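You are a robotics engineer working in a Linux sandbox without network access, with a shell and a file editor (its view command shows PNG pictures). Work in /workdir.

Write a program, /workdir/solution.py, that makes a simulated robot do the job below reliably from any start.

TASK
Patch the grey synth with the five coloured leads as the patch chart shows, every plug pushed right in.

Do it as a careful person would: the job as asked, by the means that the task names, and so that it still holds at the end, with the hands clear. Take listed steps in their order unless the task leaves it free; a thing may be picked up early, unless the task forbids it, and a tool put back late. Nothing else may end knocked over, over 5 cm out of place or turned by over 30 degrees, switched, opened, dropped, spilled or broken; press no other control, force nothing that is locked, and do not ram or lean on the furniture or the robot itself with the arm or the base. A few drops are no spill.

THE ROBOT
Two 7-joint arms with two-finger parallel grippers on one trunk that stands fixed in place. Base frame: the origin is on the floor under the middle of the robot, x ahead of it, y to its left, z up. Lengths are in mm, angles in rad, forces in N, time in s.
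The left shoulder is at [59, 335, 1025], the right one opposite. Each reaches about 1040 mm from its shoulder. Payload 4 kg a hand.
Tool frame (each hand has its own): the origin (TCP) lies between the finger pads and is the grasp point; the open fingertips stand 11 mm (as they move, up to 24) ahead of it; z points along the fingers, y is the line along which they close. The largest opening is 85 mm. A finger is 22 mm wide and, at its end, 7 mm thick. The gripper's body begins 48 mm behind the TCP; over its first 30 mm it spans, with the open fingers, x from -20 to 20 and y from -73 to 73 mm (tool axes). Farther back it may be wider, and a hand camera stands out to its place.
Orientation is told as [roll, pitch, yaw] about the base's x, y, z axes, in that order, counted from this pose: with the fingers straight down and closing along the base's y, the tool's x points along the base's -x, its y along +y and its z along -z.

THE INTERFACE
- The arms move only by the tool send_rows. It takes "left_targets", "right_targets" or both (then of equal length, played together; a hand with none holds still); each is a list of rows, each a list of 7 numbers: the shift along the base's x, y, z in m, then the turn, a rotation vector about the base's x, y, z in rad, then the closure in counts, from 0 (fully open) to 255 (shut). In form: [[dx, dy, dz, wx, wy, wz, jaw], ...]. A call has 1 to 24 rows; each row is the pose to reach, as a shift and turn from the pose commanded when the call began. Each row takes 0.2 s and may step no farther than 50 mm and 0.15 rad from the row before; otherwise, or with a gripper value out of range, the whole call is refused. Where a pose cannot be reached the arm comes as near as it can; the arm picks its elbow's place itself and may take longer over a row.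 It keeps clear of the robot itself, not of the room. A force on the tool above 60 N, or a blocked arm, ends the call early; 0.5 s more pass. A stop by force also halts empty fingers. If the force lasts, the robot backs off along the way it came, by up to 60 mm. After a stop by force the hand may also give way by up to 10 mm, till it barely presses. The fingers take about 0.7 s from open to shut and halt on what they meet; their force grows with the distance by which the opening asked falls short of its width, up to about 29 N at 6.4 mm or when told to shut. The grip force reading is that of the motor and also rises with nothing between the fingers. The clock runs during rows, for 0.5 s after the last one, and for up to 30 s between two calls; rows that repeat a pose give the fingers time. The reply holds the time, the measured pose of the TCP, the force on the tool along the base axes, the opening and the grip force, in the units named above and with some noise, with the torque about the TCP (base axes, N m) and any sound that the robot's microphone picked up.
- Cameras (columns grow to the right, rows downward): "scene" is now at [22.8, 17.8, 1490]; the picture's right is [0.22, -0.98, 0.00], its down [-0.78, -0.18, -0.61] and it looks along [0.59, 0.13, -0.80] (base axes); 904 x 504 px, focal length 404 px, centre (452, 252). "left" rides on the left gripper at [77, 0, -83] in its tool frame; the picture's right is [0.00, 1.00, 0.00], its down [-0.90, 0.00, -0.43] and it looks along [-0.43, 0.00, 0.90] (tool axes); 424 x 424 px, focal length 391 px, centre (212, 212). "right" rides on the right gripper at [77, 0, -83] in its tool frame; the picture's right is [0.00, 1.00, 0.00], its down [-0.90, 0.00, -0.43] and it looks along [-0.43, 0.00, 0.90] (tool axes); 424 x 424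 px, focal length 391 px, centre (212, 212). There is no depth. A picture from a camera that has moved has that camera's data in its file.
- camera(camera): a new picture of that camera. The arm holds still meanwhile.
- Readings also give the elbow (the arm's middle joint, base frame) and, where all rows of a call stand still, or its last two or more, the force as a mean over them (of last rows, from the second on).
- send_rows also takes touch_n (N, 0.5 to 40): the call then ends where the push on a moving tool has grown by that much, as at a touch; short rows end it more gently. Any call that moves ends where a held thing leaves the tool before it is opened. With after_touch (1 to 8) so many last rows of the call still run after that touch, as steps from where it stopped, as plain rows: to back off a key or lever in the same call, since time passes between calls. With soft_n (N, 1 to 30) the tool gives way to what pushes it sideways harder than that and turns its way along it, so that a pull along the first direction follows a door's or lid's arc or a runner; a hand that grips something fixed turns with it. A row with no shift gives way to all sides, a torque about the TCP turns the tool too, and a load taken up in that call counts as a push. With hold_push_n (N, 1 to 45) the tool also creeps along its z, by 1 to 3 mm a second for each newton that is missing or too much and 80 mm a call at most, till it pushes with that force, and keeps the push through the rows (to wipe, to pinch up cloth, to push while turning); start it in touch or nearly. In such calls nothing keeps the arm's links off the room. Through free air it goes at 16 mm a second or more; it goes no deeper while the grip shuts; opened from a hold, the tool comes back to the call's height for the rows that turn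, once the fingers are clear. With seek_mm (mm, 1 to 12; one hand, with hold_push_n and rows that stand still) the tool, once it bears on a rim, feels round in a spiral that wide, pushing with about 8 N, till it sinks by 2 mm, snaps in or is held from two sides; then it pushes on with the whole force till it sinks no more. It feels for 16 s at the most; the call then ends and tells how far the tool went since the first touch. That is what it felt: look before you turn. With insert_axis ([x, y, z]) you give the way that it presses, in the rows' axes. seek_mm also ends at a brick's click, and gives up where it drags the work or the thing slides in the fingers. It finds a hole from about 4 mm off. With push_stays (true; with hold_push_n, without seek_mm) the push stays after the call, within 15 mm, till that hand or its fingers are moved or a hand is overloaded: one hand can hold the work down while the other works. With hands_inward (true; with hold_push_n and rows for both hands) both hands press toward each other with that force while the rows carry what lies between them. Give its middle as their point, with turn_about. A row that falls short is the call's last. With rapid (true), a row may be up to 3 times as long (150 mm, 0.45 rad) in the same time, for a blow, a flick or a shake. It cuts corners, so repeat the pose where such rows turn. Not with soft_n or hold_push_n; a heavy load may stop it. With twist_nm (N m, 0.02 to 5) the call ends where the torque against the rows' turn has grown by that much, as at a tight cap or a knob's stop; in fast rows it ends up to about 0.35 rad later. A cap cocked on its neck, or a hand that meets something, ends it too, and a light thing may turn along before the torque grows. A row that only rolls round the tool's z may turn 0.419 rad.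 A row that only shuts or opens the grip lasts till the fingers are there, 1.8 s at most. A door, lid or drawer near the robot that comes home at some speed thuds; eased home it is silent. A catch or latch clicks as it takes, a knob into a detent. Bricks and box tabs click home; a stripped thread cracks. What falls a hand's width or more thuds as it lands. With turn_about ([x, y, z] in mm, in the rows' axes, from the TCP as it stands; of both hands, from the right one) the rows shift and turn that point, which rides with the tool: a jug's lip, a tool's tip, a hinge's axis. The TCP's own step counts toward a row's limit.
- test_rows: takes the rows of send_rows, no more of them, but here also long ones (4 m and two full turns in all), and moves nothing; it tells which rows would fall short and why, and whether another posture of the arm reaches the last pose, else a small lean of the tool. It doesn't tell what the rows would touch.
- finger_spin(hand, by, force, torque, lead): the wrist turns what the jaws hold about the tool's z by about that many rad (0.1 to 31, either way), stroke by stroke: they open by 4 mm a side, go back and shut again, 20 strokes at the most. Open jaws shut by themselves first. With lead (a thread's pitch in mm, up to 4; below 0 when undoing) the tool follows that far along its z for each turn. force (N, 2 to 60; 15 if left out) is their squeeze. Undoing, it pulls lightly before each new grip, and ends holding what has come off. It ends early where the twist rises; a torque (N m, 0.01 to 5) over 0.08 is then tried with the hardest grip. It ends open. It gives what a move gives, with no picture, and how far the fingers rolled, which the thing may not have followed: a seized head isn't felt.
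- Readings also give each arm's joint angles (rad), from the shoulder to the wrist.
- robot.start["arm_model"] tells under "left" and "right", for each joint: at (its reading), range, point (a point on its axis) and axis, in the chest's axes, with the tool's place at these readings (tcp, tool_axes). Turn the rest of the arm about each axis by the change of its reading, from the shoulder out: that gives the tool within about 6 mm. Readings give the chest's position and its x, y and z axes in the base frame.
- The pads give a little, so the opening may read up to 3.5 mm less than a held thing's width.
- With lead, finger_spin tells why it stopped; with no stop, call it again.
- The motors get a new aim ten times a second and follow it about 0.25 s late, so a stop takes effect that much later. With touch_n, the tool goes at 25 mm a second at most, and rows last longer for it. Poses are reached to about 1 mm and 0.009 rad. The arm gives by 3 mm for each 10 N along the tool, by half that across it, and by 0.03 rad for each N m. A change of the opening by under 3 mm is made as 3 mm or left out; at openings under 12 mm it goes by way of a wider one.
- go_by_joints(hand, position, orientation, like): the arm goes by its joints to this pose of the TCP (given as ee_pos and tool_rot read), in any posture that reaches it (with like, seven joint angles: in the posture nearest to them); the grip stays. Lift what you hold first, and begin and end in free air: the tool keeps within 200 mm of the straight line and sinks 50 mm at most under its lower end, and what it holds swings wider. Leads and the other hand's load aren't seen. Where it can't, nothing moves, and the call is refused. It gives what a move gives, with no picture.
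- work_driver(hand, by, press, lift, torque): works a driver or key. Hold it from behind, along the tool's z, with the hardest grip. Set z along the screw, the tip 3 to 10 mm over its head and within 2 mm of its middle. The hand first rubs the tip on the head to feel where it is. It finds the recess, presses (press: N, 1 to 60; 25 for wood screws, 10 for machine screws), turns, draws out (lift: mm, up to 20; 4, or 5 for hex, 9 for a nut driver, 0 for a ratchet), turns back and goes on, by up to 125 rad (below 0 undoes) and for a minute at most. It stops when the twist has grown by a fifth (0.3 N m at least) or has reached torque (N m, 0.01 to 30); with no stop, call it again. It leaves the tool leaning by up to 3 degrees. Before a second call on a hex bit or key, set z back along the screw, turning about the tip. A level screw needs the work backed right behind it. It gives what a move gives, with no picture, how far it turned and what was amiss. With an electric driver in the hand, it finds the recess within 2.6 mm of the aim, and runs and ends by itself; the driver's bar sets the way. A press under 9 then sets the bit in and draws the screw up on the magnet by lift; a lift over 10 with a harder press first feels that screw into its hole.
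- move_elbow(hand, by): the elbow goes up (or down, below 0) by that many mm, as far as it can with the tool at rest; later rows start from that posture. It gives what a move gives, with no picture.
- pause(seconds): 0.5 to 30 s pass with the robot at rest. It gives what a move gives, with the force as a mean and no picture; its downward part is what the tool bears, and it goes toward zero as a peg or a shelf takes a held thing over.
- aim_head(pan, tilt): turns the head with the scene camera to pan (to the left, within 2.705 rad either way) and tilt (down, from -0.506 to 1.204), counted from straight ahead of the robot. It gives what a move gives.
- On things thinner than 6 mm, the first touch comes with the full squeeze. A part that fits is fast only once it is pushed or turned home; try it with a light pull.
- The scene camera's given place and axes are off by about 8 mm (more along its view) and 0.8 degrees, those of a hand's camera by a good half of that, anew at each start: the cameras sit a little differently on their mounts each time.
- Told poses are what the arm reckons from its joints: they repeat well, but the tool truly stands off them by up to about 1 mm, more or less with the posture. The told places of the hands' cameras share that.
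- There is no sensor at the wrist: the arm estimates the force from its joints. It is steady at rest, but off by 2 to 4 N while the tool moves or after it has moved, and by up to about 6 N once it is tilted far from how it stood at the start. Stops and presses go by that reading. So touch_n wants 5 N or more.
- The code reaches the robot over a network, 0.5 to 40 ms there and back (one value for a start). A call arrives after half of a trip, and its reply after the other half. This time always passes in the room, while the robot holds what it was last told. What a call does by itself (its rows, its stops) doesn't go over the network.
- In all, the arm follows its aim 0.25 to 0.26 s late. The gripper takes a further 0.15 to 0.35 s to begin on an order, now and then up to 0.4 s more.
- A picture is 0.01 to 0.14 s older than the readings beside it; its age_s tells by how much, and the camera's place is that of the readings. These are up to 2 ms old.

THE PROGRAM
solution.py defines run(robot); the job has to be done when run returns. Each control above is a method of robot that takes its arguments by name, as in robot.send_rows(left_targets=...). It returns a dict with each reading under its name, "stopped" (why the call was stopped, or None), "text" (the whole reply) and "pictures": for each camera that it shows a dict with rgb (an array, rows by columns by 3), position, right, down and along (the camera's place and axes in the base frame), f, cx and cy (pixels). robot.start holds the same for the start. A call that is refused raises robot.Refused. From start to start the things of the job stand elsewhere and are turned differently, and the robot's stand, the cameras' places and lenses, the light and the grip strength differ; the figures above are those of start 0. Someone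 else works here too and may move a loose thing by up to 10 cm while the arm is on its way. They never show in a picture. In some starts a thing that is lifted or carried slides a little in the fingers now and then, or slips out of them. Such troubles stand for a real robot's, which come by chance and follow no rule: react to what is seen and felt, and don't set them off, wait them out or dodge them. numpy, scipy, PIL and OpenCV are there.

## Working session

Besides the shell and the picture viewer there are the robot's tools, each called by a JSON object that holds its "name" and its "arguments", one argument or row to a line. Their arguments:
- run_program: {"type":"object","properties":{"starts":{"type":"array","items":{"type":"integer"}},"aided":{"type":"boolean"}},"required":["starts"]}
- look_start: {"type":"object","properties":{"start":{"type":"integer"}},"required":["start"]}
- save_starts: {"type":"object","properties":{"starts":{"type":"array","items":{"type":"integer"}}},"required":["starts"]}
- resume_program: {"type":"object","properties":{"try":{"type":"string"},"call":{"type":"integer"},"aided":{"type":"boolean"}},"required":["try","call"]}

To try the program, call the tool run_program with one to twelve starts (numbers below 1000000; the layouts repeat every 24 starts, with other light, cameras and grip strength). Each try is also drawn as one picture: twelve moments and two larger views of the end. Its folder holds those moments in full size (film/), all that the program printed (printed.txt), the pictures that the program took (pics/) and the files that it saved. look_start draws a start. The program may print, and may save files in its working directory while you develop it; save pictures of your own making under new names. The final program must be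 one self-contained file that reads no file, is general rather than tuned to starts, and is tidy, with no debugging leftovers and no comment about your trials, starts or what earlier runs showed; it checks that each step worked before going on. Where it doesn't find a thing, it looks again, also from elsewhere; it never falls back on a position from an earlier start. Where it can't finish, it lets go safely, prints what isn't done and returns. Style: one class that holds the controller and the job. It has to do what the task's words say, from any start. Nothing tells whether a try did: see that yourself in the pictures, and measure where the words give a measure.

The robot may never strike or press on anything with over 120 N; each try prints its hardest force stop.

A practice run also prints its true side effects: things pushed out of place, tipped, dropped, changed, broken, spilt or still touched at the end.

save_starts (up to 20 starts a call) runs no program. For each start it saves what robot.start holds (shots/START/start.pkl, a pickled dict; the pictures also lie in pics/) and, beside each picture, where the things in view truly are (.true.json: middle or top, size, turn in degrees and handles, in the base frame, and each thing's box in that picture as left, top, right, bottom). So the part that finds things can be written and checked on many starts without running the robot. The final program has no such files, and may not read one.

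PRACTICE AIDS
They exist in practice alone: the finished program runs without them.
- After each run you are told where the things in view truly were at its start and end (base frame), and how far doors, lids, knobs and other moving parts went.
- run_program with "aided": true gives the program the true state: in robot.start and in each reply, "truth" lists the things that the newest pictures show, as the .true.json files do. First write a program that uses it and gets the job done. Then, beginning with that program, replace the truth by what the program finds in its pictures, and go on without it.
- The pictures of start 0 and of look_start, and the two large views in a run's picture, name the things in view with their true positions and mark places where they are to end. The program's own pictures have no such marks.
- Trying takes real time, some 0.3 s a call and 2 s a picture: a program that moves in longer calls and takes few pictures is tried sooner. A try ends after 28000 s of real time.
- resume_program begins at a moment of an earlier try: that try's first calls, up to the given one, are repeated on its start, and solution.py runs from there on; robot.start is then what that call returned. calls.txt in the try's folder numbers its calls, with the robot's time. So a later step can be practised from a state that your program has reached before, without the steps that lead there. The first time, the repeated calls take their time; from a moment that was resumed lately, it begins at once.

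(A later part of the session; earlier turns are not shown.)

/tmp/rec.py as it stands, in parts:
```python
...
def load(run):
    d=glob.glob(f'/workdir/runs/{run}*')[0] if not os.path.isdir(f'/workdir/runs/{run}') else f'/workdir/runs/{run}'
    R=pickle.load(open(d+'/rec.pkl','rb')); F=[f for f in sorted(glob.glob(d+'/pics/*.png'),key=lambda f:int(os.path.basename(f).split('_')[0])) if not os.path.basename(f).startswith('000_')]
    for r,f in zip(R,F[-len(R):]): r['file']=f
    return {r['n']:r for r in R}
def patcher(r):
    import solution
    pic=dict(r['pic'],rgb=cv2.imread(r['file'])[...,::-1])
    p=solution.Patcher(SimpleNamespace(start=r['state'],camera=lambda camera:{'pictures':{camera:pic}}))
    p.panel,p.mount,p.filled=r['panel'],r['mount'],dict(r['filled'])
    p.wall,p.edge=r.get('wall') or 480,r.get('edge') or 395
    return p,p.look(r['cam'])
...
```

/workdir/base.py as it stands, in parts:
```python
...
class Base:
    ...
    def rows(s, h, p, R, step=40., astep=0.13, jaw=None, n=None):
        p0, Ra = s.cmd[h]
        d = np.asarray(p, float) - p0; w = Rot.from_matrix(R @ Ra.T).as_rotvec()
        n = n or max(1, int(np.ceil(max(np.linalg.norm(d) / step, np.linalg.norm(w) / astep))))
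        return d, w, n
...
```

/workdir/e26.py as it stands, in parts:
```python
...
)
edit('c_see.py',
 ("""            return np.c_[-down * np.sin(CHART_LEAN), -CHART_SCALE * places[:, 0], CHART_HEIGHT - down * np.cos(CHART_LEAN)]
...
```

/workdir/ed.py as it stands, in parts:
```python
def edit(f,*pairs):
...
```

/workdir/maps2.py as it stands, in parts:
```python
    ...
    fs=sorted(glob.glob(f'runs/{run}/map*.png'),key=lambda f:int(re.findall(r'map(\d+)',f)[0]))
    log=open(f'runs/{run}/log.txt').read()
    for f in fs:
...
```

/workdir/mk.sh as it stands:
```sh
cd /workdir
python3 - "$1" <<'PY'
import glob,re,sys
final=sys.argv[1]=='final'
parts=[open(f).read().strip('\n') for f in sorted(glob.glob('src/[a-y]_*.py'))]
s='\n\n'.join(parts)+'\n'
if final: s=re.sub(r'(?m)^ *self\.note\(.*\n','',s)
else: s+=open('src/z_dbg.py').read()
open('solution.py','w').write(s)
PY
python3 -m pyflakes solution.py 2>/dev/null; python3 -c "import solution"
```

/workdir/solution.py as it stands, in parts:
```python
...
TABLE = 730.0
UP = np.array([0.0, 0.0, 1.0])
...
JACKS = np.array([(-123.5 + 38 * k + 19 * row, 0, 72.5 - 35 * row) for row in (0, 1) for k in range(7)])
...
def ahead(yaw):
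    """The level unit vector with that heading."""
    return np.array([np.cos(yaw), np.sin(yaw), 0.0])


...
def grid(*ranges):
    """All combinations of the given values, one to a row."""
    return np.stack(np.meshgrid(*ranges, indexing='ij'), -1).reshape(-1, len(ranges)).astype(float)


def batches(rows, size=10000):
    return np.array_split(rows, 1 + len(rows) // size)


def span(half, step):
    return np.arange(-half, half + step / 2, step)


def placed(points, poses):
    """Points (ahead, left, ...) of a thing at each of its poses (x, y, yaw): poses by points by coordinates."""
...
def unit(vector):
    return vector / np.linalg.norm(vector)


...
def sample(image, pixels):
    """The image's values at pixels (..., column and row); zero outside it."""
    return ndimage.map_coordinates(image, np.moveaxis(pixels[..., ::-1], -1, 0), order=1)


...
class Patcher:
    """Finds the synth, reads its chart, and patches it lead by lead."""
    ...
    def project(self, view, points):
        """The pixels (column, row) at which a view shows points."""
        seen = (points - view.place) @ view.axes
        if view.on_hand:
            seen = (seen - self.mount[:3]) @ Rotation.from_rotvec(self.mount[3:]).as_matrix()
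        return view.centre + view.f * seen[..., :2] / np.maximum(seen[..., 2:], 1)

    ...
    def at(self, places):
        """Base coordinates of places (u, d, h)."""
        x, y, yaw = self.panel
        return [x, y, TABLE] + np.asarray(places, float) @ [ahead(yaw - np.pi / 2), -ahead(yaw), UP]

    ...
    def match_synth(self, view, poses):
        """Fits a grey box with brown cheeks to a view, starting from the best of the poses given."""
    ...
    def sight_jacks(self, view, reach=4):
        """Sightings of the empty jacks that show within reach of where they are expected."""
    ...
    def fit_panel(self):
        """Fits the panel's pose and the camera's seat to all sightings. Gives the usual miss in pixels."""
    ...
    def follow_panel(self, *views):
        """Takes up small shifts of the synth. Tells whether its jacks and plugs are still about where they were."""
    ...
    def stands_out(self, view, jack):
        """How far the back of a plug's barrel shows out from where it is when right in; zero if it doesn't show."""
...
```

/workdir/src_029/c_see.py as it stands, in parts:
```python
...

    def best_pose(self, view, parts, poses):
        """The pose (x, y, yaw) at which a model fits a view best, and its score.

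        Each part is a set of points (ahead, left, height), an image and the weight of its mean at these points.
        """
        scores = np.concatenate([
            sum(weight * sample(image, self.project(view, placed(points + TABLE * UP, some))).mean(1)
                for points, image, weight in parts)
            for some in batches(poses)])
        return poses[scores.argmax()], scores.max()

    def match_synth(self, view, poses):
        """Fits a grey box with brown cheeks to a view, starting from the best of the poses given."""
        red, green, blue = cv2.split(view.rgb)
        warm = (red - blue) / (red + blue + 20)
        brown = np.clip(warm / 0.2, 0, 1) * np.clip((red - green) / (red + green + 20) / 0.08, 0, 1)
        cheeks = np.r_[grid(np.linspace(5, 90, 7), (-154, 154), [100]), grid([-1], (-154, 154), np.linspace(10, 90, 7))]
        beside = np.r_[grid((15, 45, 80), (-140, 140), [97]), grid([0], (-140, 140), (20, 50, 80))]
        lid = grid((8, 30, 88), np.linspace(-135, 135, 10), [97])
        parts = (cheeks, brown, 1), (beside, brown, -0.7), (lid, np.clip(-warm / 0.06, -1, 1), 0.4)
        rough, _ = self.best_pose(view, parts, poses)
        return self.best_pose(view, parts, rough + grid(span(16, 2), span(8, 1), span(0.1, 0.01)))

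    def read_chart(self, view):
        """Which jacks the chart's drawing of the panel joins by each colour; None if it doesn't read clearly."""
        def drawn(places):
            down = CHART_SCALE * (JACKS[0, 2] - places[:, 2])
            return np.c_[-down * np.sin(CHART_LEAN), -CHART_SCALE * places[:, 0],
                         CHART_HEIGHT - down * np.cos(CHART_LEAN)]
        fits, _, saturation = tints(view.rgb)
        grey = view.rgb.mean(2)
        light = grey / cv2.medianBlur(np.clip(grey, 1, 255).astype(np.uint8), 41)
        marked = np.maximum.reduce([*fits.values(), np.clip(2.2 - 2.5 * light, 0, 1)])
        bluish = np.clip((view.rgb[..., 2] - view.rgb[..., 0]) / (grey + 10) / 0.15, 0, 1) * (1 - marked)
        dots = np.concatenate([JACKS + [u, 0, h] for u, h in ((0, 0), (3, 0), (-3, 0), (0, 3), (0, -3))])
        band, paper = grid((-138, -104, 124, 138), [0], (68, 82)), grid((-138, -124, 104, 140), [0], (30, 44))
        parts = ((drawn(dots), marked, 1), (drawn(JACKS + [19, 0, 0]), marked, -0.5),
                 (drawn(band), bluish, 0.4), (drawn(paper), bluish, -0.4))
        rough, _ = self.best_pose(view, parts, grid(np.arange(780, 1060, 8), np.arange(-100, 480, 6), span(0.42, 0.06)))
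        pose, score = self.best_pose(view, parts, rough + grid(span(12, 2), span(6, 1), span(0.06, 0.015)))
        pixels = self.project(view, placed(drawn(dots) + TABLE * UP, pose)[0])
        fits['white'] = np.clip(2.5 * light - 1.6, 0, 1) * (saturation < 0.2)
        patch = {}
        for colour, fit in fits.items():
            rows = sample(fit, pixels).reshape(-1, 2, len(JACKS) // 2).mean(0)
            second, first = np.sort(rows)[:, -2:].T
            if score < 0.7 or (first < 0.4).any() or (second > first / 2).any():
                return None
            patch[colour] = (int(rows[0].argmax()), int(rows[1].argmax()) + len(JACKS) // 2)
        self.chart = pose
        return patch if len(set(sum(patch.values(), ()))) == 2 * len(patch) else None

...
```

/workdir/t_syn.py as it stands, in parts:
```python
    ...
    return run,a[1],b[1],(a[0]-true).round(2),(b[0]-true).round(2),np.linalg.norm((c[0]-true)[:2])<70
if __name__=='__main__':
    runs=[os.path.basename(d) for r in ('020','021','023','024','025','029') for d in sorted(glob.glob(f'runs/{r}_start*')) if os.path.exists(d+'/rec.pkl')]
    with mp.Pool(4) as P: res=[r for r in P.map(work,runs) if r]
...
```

View /workdir/v/a.png

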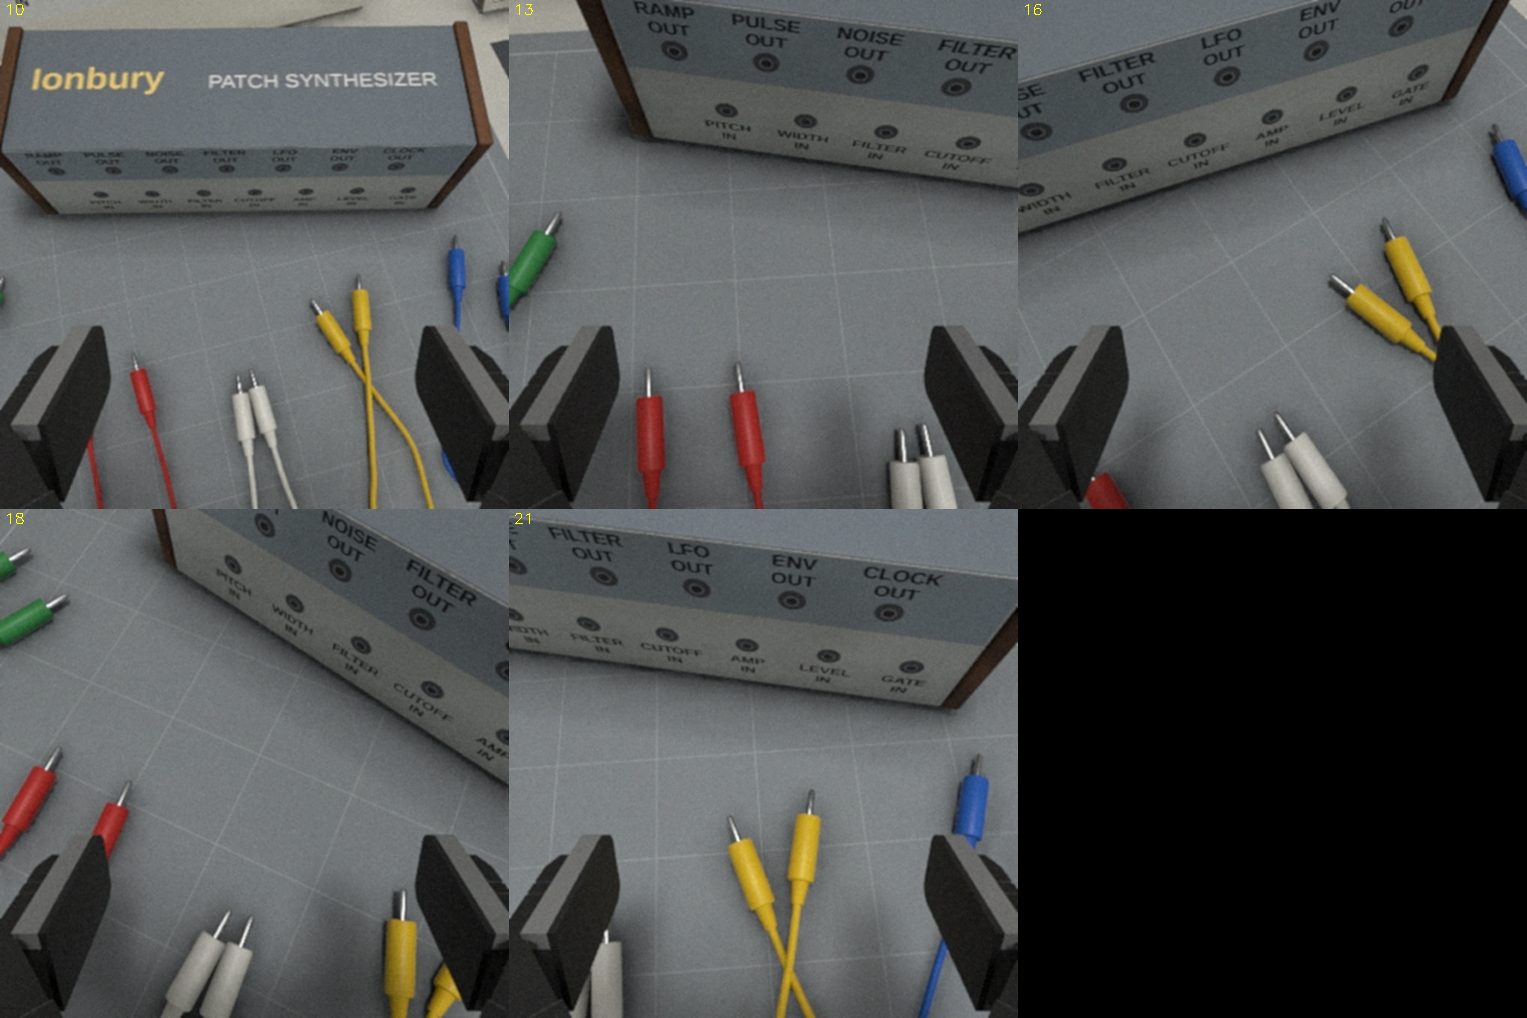

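```bash
cd /workdir && grep -h "panel \[" runs/0{20,21,23,24,25,29}_start*/log.txt | awk '{for(i=1;i<=NF;i++) if($i=="wall") print $(i-1)}' | sort -n | uniq -c | tr '\n' ';'; echo; cat > t_cal0.py <<'EOF'
import rec,sys,numpy as np
from solution import *
np.set_printoptions(precision=1,suppress=True,linewidth=200)
R=rec.load(sys.argv[1]); ns=list(R)
p,v=rec.patcher(R[ns[1]]); rough=p.panel
p.panel,s=p.match_synth(v, rough + grid(span(40, 4), span(40, 3), span(0.16, 0.02)))
print(rough*[1,1,57.3],p.panel*[1,1,57.3],s)
p.sightings=p.sight_jacks(v,9); print([j for _,j,_ in p.sightings]); print(p.fit_panel(),p.panel*[1,1,57.3],p.mount)
EOF
python3 t_cal0.py 029_start2408
```

```text
      1 16;      1 32;      1 34;      2 35;      4 36;      1 37;      4 38;      2 39;      3 40;      6 41;      8 42;     19 43;      9 44;      6 45;
[696.  143.  -13.8] [688.  157.   -6.9] 0.59666306
[1, 2, 6, 12, 13]
0.41975413581003673 [690.6 158.6  -7.9] [-0.   0.1  0.2 -0.  -0.   0. ]
```

```bash
cd /workdir && cat > t_head.py <<'EOF'
import rec,sys,cv2,numpy as np
ims=[]
for run in sys.argv[1:]:
    R=rec.load(run); n=[n for n in R if R[n]['cam']=='scene'][0]
    p,v=rec.patcher(R[n]); im=np.clip(v.rgb,0,255).astype(np.uint8)[120:330,270:640,::-1]
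    im=cv2.resize(im,None,fx=2,fy=2,interpolation=cv2.INTER_CUBIC); cv2.putText(im,run,(4,14),0,0.5,(0,255,255),1); ims.append(im)
cv2.imwrite('v/a.png',np.vstack([np.hstack(ims[i:i+2]) for i in range(0,len(ims),2)]))
EOF
python3 t_head.py 029_start1072 029_start2408 025_start63 025_start66 029_start7211 029_start9613
```

```text
(no output)
```

View /workdir/v/a.png

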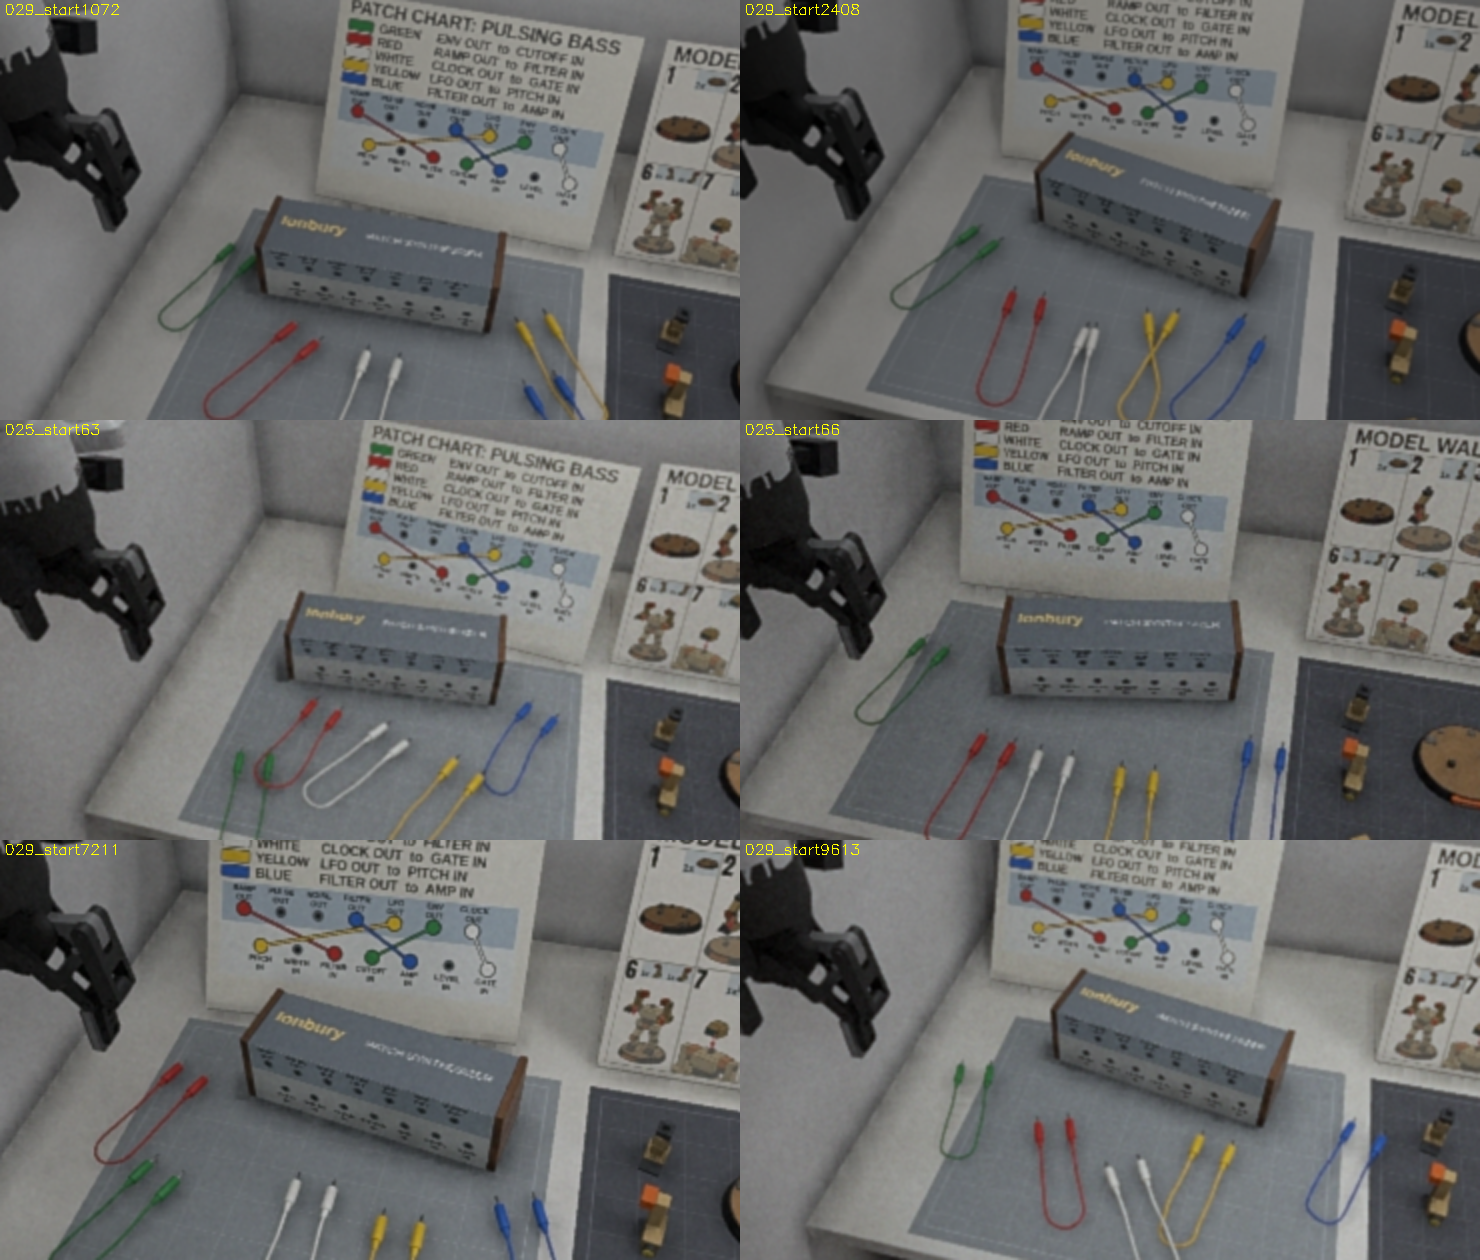

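```bash
cd /workdir && cat > t_data.py <<'EOF'
import glob,os,pickle,rec,re,numpy as np,multiprocessing as mp
from solution import *
def work(run):
    R=rec.load(run); ns=list(R)
    if not ns or R[ns[0]]['cam']!='scene': return
    if '1072' in run:
        return dict(run=run,head=[rec.patcher(R[n])[1] for n in ns if R[n]['cam']=='scene'],far=None,near=[],true=None)
    if len(ns)<8 or R[ns[2]]['cam']=='scene': return
    views=[rec.patcher(R[n])[1] for n in ns[:6]]
    return dict(run=run,head=views[:1],far=views[1],near=views[2:],true=R[ns[6]]['panel'],mount=R[ns[6]]['mount'],state=R[ns[1]]['state'])
if __name__=='__main__':
    runs=[os.path.basename(d) for r in ('016','018','020','021','023','024','025','029') for d in sorted(glob.glob(f'runs/{r}_start*')) if os.path.exists(d+'/rec.pkl')]
    with mp.Pool(4) as P: res=[r for r in P.map(work,runs) if r]
    for r in res:
        for v in r['head']+[r['far']]+r['near']:
            if v is not None: v.rgb=v.rgb.astype(np.float16)
    pickle.dump(res,open('/tmp/cal.pkl','wb')); print(len(res), np.percentile([r['true'] for r in res if r['true'] is not None],[0,50,100],axis=0))
EOF
python3 t_data.py; nproc; cat > t_avg.py <<'EOF'
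import pickle,numpy as np,cv2
from solution import *
D=pickle.load(open('/tmp/cal.pkl','rb'))
p=Patcher(SimpleNamespace(start={}))
u=span(180,0.5)
front=grid(np.arange(104,-1,-0.5),[0],u)[:,::-1]; lid=grid(np.arange(-110,0,0.5),[97],u)[:,[2,0,1]]; foot=grid(np.arange(0,30,.5),[0],u)[:,[2,0,1]]
out=[]
for key in ('far','near'):
    acc=0;cnt=0
    for r in D:
        if r['true'] is None or '2408' in r['run']: continue
        p.panel,p.mount=r['true'],r['mount']
        for v in ([r['far']] if key=='far' else r['near']):
            px=p.project(v,p.at(np.r_[lid,front,foot])); rgb=v.rgb.astype(np.float32)
            acc=acc+np.stack([sample(rgb[...,c],px) for c in range(3)],-1); cnt=cnt+sample(np.ones(rgb.shape[:2]),px)[:,None]
    out.append((acc/np.maximum(cnt,1e-3)).reshape(-1,len(u),3))
cv2.imwrite('v/a.png',np.clip(np.hstack(out)*1.3,0,255).astype(np.uint8)[...,::-1])
A=out[1]; print('column between jacks'); 
for k in range(200,490,8): print(k,(104-(k-220)/2),A[k,360].round(),end=' | ')
EOF
python3 t_avg.py
```

```text
86 [[600.79  59.55  -0.35]
 [678.96 130.79  -0.07]
 [720.11 281.47   0.34]]
2
column between jacks
200 114.0 [92. 94. 97.] | 208 110.0 [92. 94. 97.] | 216 106.0 [90. 91. 94.] | 224 102.0 [92. 94. 97.] | 232 98.0 [100. 100.  99.] | 240 94.0 [53. 55. 56.] | 248 90.0 [63. 66. 68.] | 256 86.0 [71. 74. 76.] | 264 82.0 [70. 74. 76.] | 272 78.0 [70. 74. 76.] | 280 74.0 [71. 74. 76.] | 288 70.0 [71. 74. 76.] | 296 66.0 [71. 74. 77.] | 304 62.0 [71. 75. 77.] | 312 58.0 [91. 90. 87.] | 320 54.0 [92. 90. 86.] | 328 50.0 [92. 90. 87.] | 336 46.0 [92. 91. 87.] | 344 42.0 [93. 91. 88.] | 352 38.0 [92. 91. 87.] | 360 34.0 [90. 89. 86.] | 368 30.0 [88. 87. 84.] | 376 26.0 [46. 46. 44.] | 384 22.0 [79. 78. 75.] | 392 18.0 [84. 83. 80.] | 400 14.0 [82. 81. 78.] | 408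 10.0 [78. 77. 74.] | 416 6.0 [62. 62. 60.] | 424 2.0 [36. 36. 37.] | 432 -2.0 [52. 52. 52.] | 440 -6.0 [68. 68. 68.] | 448 -10.0 [78. 78. 78.] | 456 -14.0 [85. 85. 85.] | 464 -18.0 [90. 90. 90.] | 472 -22.0 [92. 92. 92.] | 480 -26.0 [95. 95. 95.] | 488 -30.0 [97. 97. 97.] | 
```

View /workdir/v/a.png

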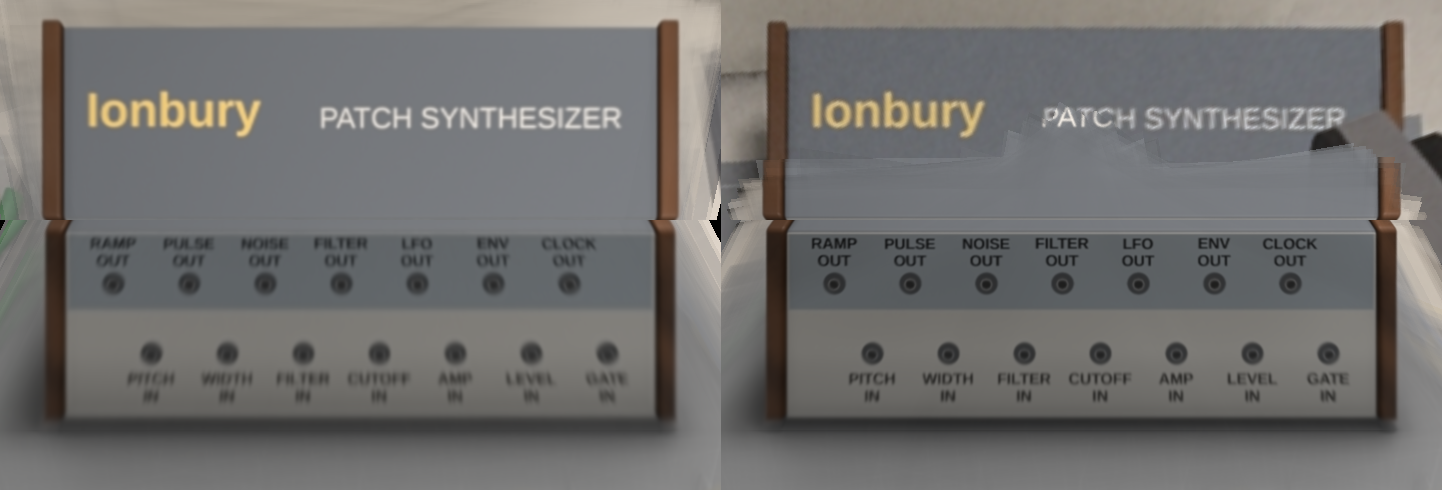

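```bash
cd /workdir && cat > e30.py <<'EOF'
from ed import edit
edit('c_see.py',
(('    def best_pose(self, view, parts, poses):','    def read_chart(self, view):'),
'''    def best_pose(self, view, parts, poses):
        """The pose (x, y, yaw) at which a model fits a view best, refined from the best of those given; its score.

        Each part is a set of points (ahead, left, height), an image and the weight of its mean at these points.
        """
        for size in (1, 0.5, 0.25, 0):
            scores = np.concatenate([
                sum(weight * sample(image, self.project(view, placed(points + TABLE * UP, some))).mean(1)
                    for points, image, weight in parts)
                for some in batches(poses)])
            best = poses[np.argsort(-scores)[:300]]
            poses = np.unique((best[:, None] + size * grid(*[span(1, 1)] * 3) * [4, 2, 0.024]).reshape(-1, 3), axis=0)
        return best[0], scores.max()

    def match_synth(self, view, poses):
        """Fits the synth to a view: a bluish box with brown cheeks, a pale band and two rows of dark jacks."""
        red, green, blue = cv2.split(view.rgb)
        warm, light = (red - blue) / (red + blue + 20), np.log((green + 5) / (np.median(green) + 5))
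        brown = np.clip(warm / 0.2, 0, 1) * np.clip((red - green) / (red + green + 20) / 0.08, 0, 1)
        bluish = np.clip(-warm / 0.06, -1, 1)
        cheeks = np.r_[grid(np.linspace(5, 90, 7), (-153, 153), [100]), grid([-1], (-153, 153), np.linspace(10, 90, 7))]
        beside = np.r_[grid((15, 45, 80), (-140, 140), [97]), grid([0], (-140, 140), (20, 50, 80))]
        upper, lower = np.r_[grid((8, 88), span(135, 45), [97]), grid([0], span(135, 45), [64])], grid([0], span(135, 45), (12, 52))
        jacks = JACKS[:, [1, 0, 2]] * [1, -1, 1]
        return self.best_pose(view, (
            (cheeks, brown, 1), (beside, brown, -0.7), (upper, bluish, 0.4), (lower, bluish, -0.4),
            (jacks, light, -1.5), (np.r_[jacks + [0, 14, 0], jacks - [0, 14, 0]], light, 1.5)), poses)

'''),
('''        rough, _ = self.best_pose(view, parts, grid(np.arange(780, 1060, 8), np.arange(-100, 480, 6), span(0.42, 0.06)))
        pose, score = self.best_pose(view, parts, rough + grid(span(12, 2), span(6, 1), span(0.06, 0.015)))
''','''        pose, score = self.best_pose(view, parts, grid(range(780, 1060, 8), range(-100, 480, 6), span(0.42, 0.06)))
'''))
EOF
PYTHONPATH=/workdir python3 e30.py && sh mk.sh && cat > t_syn2.py <<'EOF'
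import pickle,numpy as np,cv2,sys,time,multiprocessing as mp
from solution import *
D=pickle.load(open('/tmp/cal.pkl','rb'))
anywhere = grid(np.arange(480, 880, 10), np.arange(-200, 520, 5), span(0.7, 0.07))
def work(k):
    r=D[k]; p=Patcher(SimpleNamespace(start={})); out=[]
    true=r['true'] if r['true'] is not None else np.array([625.,130,0.05])
    if '2408' in r['run']: true=np.array([702,152.5,-0.225])
    v=r['head'][0]; v.rgb=v.rgb.astype(np.float32)
    t=time.process_time(); a=p.match_synth(v,anywhere); t=time.process_time()-t
    b=p.match_synth(v,anywhere[np.linalg.norm(anywhere[:,:2]-a[0][:2],axis=1)>60])
    f=None
    if r['far'] is not None:
        v=r['far']; v.rgb=v.rgb.astype(np.float32)
        f=p.match_synth(v,a[0]+grid(span(40,8),span(40,4),span(0.16,0.04))); p.panel=f[0]
        f=(f[0]-true,f[1],len(p.sight_jacks(v,5)))
    return r['run'],a[1],b[1],a[0]-true,b[0]-true,f,t
if __name__=='__main__':
    with mp.Pool(2) as P: res=P.map(work,range(len(D)))
    res.sort(key=lambda r:r[1]-r[2])
    for r in res[:6]+[r for r in res if r[5] is None or '2408' in r[0]]: print(r[0],round(r[1],2),round(r[2],2),r[3],r[4],r[5])
    print(len(res),'true',np.percentile([r[1] for r in res],[0,10,50,100]).round(2),'false',np.percentile([r[2] for r in res],[0,50,90,100]).round(2),'t',res[0][6])
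    ok=[r for r in res if r[5]]
    print('head err',np.percentile(np.abs([r[3] for r in ok]),[50,90,100],axis=0)); print('far err',np.percentile(np.abs([r[5][0] for r in ok]),[50,90,100],axis=0))
    print('far score',np.percentile([r[5][1] for r in ok],[0,10,50,100]),'n',np.percentile([r[5][2] for r in ok],[0,10,50,100]))
EOF
time python3 t_syn2.py
```

```text
029_start1072 1.15 0.83 [-33.    25.    -0.03] [-31.   -51.    -0.03] None
025_start63 1.11 0.7 [-31.59  -8.06  -0.01] [ 18.41 365.44  -0.12] (array([-0.59,  2.94, -0.01]), 2.1679049, 14)
025_start66 1.29 0.87 [-24.29  -3.32   0.02] [ -8.29 -77.82   0.03] (array([-0.29,  5.18,  0.01]), 2.3615305, 14)
020_start20 1.59 1.03 [37.39 11.81 -0.02] [37.39 90.31 -0.03] (array([ 0.39,  1.31, -0.  ]), 1.7107444, 14)
029_start24022 1.7 1.03 [-5.3  16.99  0.01] [ -5.3  -59.01   0.01] (array([-6.3 , -9.01,  0.  ]), 1.7368976, 14)
018_start21 1.39 0.65 [  7.58 -15.07   0.  ] [ 61.58 304.93   0.27] (array([-0.42,  1.43,  0.  ]), 2.1859972, 14)
029_start1072 1.15 0.83 [-33.    25.    -0.03] [-31.   -51.    -0.03] None
029_start2408 1.88 0.84 [-5. -9. -0.] [-22.  -81.5  -0. ] (array([-2. , -2.5,  0. ]), 1.2104574, 14)
86 true [1.11 1.49 2.15 2.91] false [0.62 1.03 1.26 1.34] t 1.1505208619999934
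head err [[ 9.28  6.43  0.01]
 [21.79 16.09  0.02]
 [37.89 26.7   0.03]]
far err [[1.28 3.09 0.01]
 [5.24 5.49 0.01]
 [8.32 9.01 0.02]]
far score [1.21 1.78 2.19 2.77] n [11. 14. 14. 14.]
real	1m45.453s
user	3m0.223s
sys	0m24.239s
```

```bash
cd /workdir && cat t_insp2.py | head -50; grep -h inspect runs/0{20,21,23,24,25,29}_start*/log.txt | tr ' ' '\n' | grep : | awk -F: '{c=substr($1,1,1); v=$2; b=(v<-4)?"<-4":(v<-2.5)?"<-2.5":(v<=2.5)?"ok":(v<=6)?">2.5":">6"; n[c" "b]++} END{for(k in n) print k,n[k]}' | sort; grep -H inspect runs/0{20,21,23,24,25,29}_start*/log.txt | grep -E ":([3-9]|1[0-9])\.[0-9]" | cut -c1-190
```

```text
import sys,glob,rec,numpy as np,solution
from solution import *
# false rings at filled jacks, plugs shown, stands_out
false=0;tot=0
for run in sys.argv[1:]:
    R=rec.load(run)
    for n,r in R.items():
        if r['cam']!='left' or not r['filled'] or r['panel'] is None: continue
        p,v=rec.patcher(r); tilt=p.pose()[5]
        if tilt<0.45: continue
        f=[j for _,j,_ in p.sight_jacks(v,7) if j in p.filled]; tot+=1
        if f: print(run,n,'false ring',f,[p.filled[j] for j in f],round(tilt,2))
        if tilt>0.7 and n>=sorted(R)[-3]: print(run,n,sorted(p.plugs_shown(v)),{j:round(p.stands_out(v,j),1) for j in p.filled if np.abs(p.project(v,p.at(JACKS[j]))-212).max()<200})
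print(tot)
b <-4 2
b >2.5 1
b ok 159
g >2.5 2
g >6 2
g ok 157
r >6 2
r ok 148
w <-2.5 50
w <-4 2
w >2.5 48
w ok 38
y <-4 1
y >6 2
y ok 152
runs/020_start16/log.txt:[457] inspect w13:-0.5 w6:4.5 g10:-0.4 g5:-0.9 b11:-0.6 b3:-0.8 y7:0.5 y4:-0.3 r9:-0.5 r0:-0.3
runs/020_start17/log.txt:[401] inspect b3:-0.9 b11:-0.6 g10:-0.8 g5:-1.0 y4:-0.8 y7:-0.7 w13:-3.4 w6:3.2 r9:-0.8 r0:-1.1
runs/020_start18/log.txt:[385] inspect b3:-0.6 b11:-0.7 g10:-0.8 g5:-1.2 w13:-3.3 w6:4.0 y7:-0.6 y4:-0.6 r9:-0.5 r0:-0.8
runs/020_start2/log.txt:[450] inspect w13:-3.0 w6:3.2 g5:-1.1 g10:-0.9 b11:-0.8 b3:-1.0 y4:-1.2 y7:-0.6 r9:-0.8 r0:-1.1
runs/020_start21/log.txt:[384] inspect g5:-1.0 g10:-0.6 b11:-0.9 b3:-0.9 y4:-0.9 y7:-0.6 w13:-3.3 w6:3.1 r9:-1.0 r0:-1.1
runs/021_start24/log.txt:[383] inspect b3:-8.1 b11:-0.5 g10:-0.7 g5:-1.5 w13:-3.4 w6:4.9 y7:-0.6 y4:2.1 r9:-0.5 r0:-1.0
runs/021_start25/log.txt:[376] inspect b3:-0.7 b11:-0.8 g10:-1.0 g5:-0.9 y7:-0.6 y4:-0.8 r9:-0.7 r0:-0.5 w13:-0.8 w6:3.5
runs/021_start30/log.txt:[435] inspect b3:-1.3 b11:-1.2 g10:-1.2 g5:-1.4 w13:-0.9 w6:3.0 y7:-0.9 y4:7.8 r9:-1.2 r0:-1.2
runs/021_start30/log.txt:[454] inspect b3:-1.2 b11:-0.9 g10:-1.0 g5:-1.4 w13:-1.0 w6:3.3 y7:-0.9 y4:-0.8 r9:-1.0 r0:-1.0
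runs/021_start31/log.txt:[422] inspect b3:-0.7 b11:-0.7 g10:-0.5 g5:-0.9 y7:-0.6 y4:-0.8 w13:-3.3 w6:3.8 r9:-0.4 r0:-0.9
runs/021_start34/log.txt:[390] inspect b3:-1.0 b11:-0.6 g10:-0.7 g5:-1.0 w13:-0.5 w6:4.3 y7:-0.5 y4:-1.0 r9:-0.8 r0:-1.1
runs/023_start25/log.txt:[424] inspect b3:-0.6 b11:-0.6 g10:-0.8 g5:-1.0 y7:-0.8 y4:-0.8 r9:-0.8 r0:-0.5 w13:-0.7 w6:3.6
runs/023_start26/log.txt:[424] inspect b3:-0.8 b11:-0.4 g10:-0.9 g5:-0.8 w13:-3.0 w6:4.3 y7:-0.6 y4:-0.9 r9:-0.6 r0:-0.9
runs/023_start31/log.txt:[616] inspect b3:-1.0 b11:-1.0 g10:-0.8 g5:-0.8 y7:-0.3 y4:-1.1 w6:3.4 w13:-2.7 r9:-0.8 r0:-0.7
runs/023_start32/log.txt:[531] inspect b3:-1.0 b11:-1.0 g10:-0.9 g5:-1.0 w13:-3.3 w6:3.0 y7:-0.5 y4:-1.0 r9:-0.8 r0:-0.7
runs/023_start36/log.txt:[423] inspect b3:-0.9 b11:-0.4 g10:-0.7 g5:-1.2 w13:-0.6 w6:4.0 y7:-0.6 y4:-0.8 r9:-0.6 r0:-1.0
runs/024_start49/log.txt:[371] inspect b3:-0.6 b11:-0.4 g10:-0.7 g5:-1.0 y7:-0.5 y4:-0.6 r9:-0.6 r0:-0.9 w13:-3.2 w6:4.1
runs/024_start50/log.txt:[374] inspect b3:-0.8 b11:-0.4 g10:-0.8 g5:-1.1 w13:-0.5 w6:3.4 y7:-0.8 y4:-0.6 r9:-0.8 r0:-0.7
runs/024_start51/log.txt:[406] inspect b3:-1.1 b11:-0.7 g10:-1.0 g5:-1.1 y7:-0.4 y4:-0.9 w13:-3.1 w6:3.0 r9:-1.1 r0:-0.9
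runs/024_start52/log.txt:[426] inspect b3:-0.3 b11:-0.8 g10:-0.7 g5:-0.9 y4:-0.0 y7:-0.4 r9:-0.7 r0:-0.8 w13:-3.4 w6:3.6
runs/024_start53/log.txt:[357] inspect w13:-0.6 w6:3.3 g5:-1.2 g10:-0.6 b11:-0.6 b3:-0.8 y4:-0.8 y7:-0.4 r9:-0.5 r0:-0.9
runs/024_start54/log.txt:[444] inspect b3:-0.7 b11:-0.5 g10:-0.8 g5:-0.7 w13:-3.4 w6:4.0 y7:-0.5 y4:-0.7 r9:-0.6 r0:-0.6
runs/024_start55/log.txt:[413] inspect b3:-0.9 b11:-0.7 g10:-0.7 g5:-1.3 y7:-0.6 y4:-0.9 w13:-3.4 w6:3.7 r9:-0.6 r0:-1.0
runs/024_start56/log.txt:[454] inspect b3:-0.9 b11:-0.2 g10:-0.6 g5:-1.2 w13:-3.2 w6:3.7 y7:-0.4 y4:-0.7 r9:-0.7 r0:-1.0
runs/024_start71/log.txt:[379] inspect g5:-1.0 g10:-0.9 b11:-0.9 b3:-0.9 y4:-0.9 y7:-0.5 w13:-3.4 w6:3.6 r9:-0.9 r0:-0.8
runs/025_start59/log.txt:[376] inspect w13:-3.3 w6:4.3 g5:-1.0 g10:-0.6 b11:-0.5 b3:-0.7 y4:-0.8 y7:-0.5 r9:-0.7 r0:-0.9
runs/025_start62/log.txt:[384] inspect b3:-0.8 b11:-0.9 g10:-0.8 g5:-0.8 y7:-0.3 y4:-0.4 r9:-0.6 r0:-0.5 w13:-3.5 w6:5.2
runs/025_start65/log.txt:[372] inspect b3:-0.9 b11:-0.6 g10:-0.8 g5:-1.2 y4:-1.0 y7:-0.6 w13:-3.4 w6:3.0 r9:-0.7 r0:-1.2
runs/025_start66/log.txt:[597] inspect b3:-0.7 b11:-0.5 g10:-0.6 g5:-1.1 w13:-0.5 w6:3.3 y7:-0.8 y4:-0.5 r9:-0.9 r0:-1.1
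runs/025_start70/log.txt:[375] inspect w13:-3.0 w6:3.6 g5:-0.9 g10:-0.7 b11:-0.5 b3:-0.6 y4:-0.8 y7:-0.7 r9:-0.8 r0:-1.0
runs/029_start1051/log.txt:[433] inspect w13:-0.4 w6:3.0 g10:-0.7 g5:-0.9 b11:-0.6 b3:-0.9 y7:-0.3 y4:-0.7 r9:-0.3 r0:-0.5
runs/029_start12018/log.txt:[415] inspect b3:-1.1 b11:-0.8 g10:-0.9 g5:-1.0 w13:-3.2 w6:3.4 y7:-0.5 y4:-1.1 r9:-1.0 r0:-1.0
runs/029_start2408/log.txt:[466] inspect b3:-1.5 b11:-2.5 g10:-2.1 g5:8.8 y7:-1.3 y4:-2.3 r9:-2.1 r0:-1.2 w13:-4.0 w6:2.7
runs/029_start2408/log.txt:[486] inspect b3:-1.2 b11:-2.3 g10:-2.0 g5:8.3 y7:-1.3 y4:-2.4 r9:-2.1 r0:-1.0 w13:-4.4 w6:3.3
runs/029_start2408/log.txt:[514] inspect b3:5.7 b11:-4.9 g10:5.4 g5:5.7 y7:8.5 y4:-4.1 r9:7.3 r0:8.7 w13:-9.4 w6:2.0
runs/029_start48006/log.txt:[420] inspect b3:-1.0 b11:-0.6 g10:-0.7 g5:-1.1 w13:-3.6 w6:3.2 y7:-0.5 y4:-0.9 r9:-0.7 r0:-0.8
runs/029_start7211/log.txt:[424] inspect w13:-3.2 w6:4.3 g5:-1.1 g10:-0.7 b11:-0.7 b3:-1.1 y4:-1.1 y7:-0.5 r9:-0.8 r0:-1.1
runs/029_start96009/log.txt:[429] inspect b3:-0.5 b11:-0.5 g10:-0.6 g5:-1.4 y7:-0.6 y4:-0.5 r9:-0.7 r0:-0.9 w13:-3.2 w6:3.1
```

```bash
cd /workdir && cat > t_outd.py <<'EOF'
import glob,os,pickle,rec,re,numpy as np,multiprocessing as mp
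from solution import *
def work(run):
    ns=[int(m) for m in re.findall(r'\[(\d+)\] inspect',open(f'runs/{run}/log.txt').read())]
    R=rec.load(run); keys=list(R); out=[]
    for n in ns:
        if n not in R: continue
        k=keys.index(n); ps=[rec.patcher(R[m]) for m in keys[k-2:k+1]]
        p=ps[-1][0]; views=[v for _,v in ps]
        for v in views: v.rgb=v.rgb.astype(np.float16)
        out.append(dict(run=run,n=n,views=views,panel=p.panel,mount=p.mount,filled=p.filled))
    return out
if __name__=='__main__':
    runs=[os.path.basename(d) for r in ('020','021','023','024','025','029') for d in sorted(glob.glob(f'runs/{r}_start*')) if os.path.exists(d+'/rec.pkl')]
    with mp.Pool(2) as P: res=sum(P.map(work,runs),[])
    pickle.dump(res,open('/tmp/out.pkl','wb')); print(len(res))
EOF
python3 t_outd.py; cat > t_outv.py <<'EOF'
import pickle,numpy as np,cv2,sys
from solution import *
Patcher.note=lambda *a:None
D=pickle.load(open('/tmp/out.pkl','rb')); places=np.array([-110,0,125]); rows=[]
want=[('021_start30',435),('021_start30',454),('021_start24',383),('025_start62',384),('029_start2408',466),('024_start53',357)]
for r in D:
    if (r['run'],r['n']) not in want: continue
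    p=Patcher(SimpleNamespace(start={})); p.panel,p.mount,p.filled=r['panel'],r['mount'],r['filled']
    for v in r['views']: v.rgb=v.rgb.astype(np.float32)
    p.follow_panel(*r['views']); ims=[]
    for jack in sorted(p.filled):
        v=r['views'][np.abs(places-JACKS[jack,0]).argmin()]
        back, outward = p.at(JACKS[jack] + [0, 30, 0]), -ahead(p.panel[2]); side = unit(np.cross(outward, back - v.place))
        px=p.project(v,back+grid(np.arange(-40,24,.25),span(14,.25))@[outward,-side])
        im=np.stack([sample(v.rgb[...,c],px) for c in range(3)],-1).reshape(256,-1,3); im=np.clip(im*1.2,0,255).astype(np.uint8)[...,::-1].copy()
        im[160,:20]=255; cv2.putText(im,f'{jack}:{p.stands_out(v,jack):.1f}',(2,250),0,.5,(0,255,255),1); ims.append(im)
    rows.append(np.hstack(ims)); print(r['run'],r['n'])
cv2.imwrite('v/a.png',np.vstack(rows))
EOF
python3 t_outv.py
```

```text
81
021_start24 383
021_start30 435
021_start30 454
024_start53 357
025_start62 384
029_start2408 466
```

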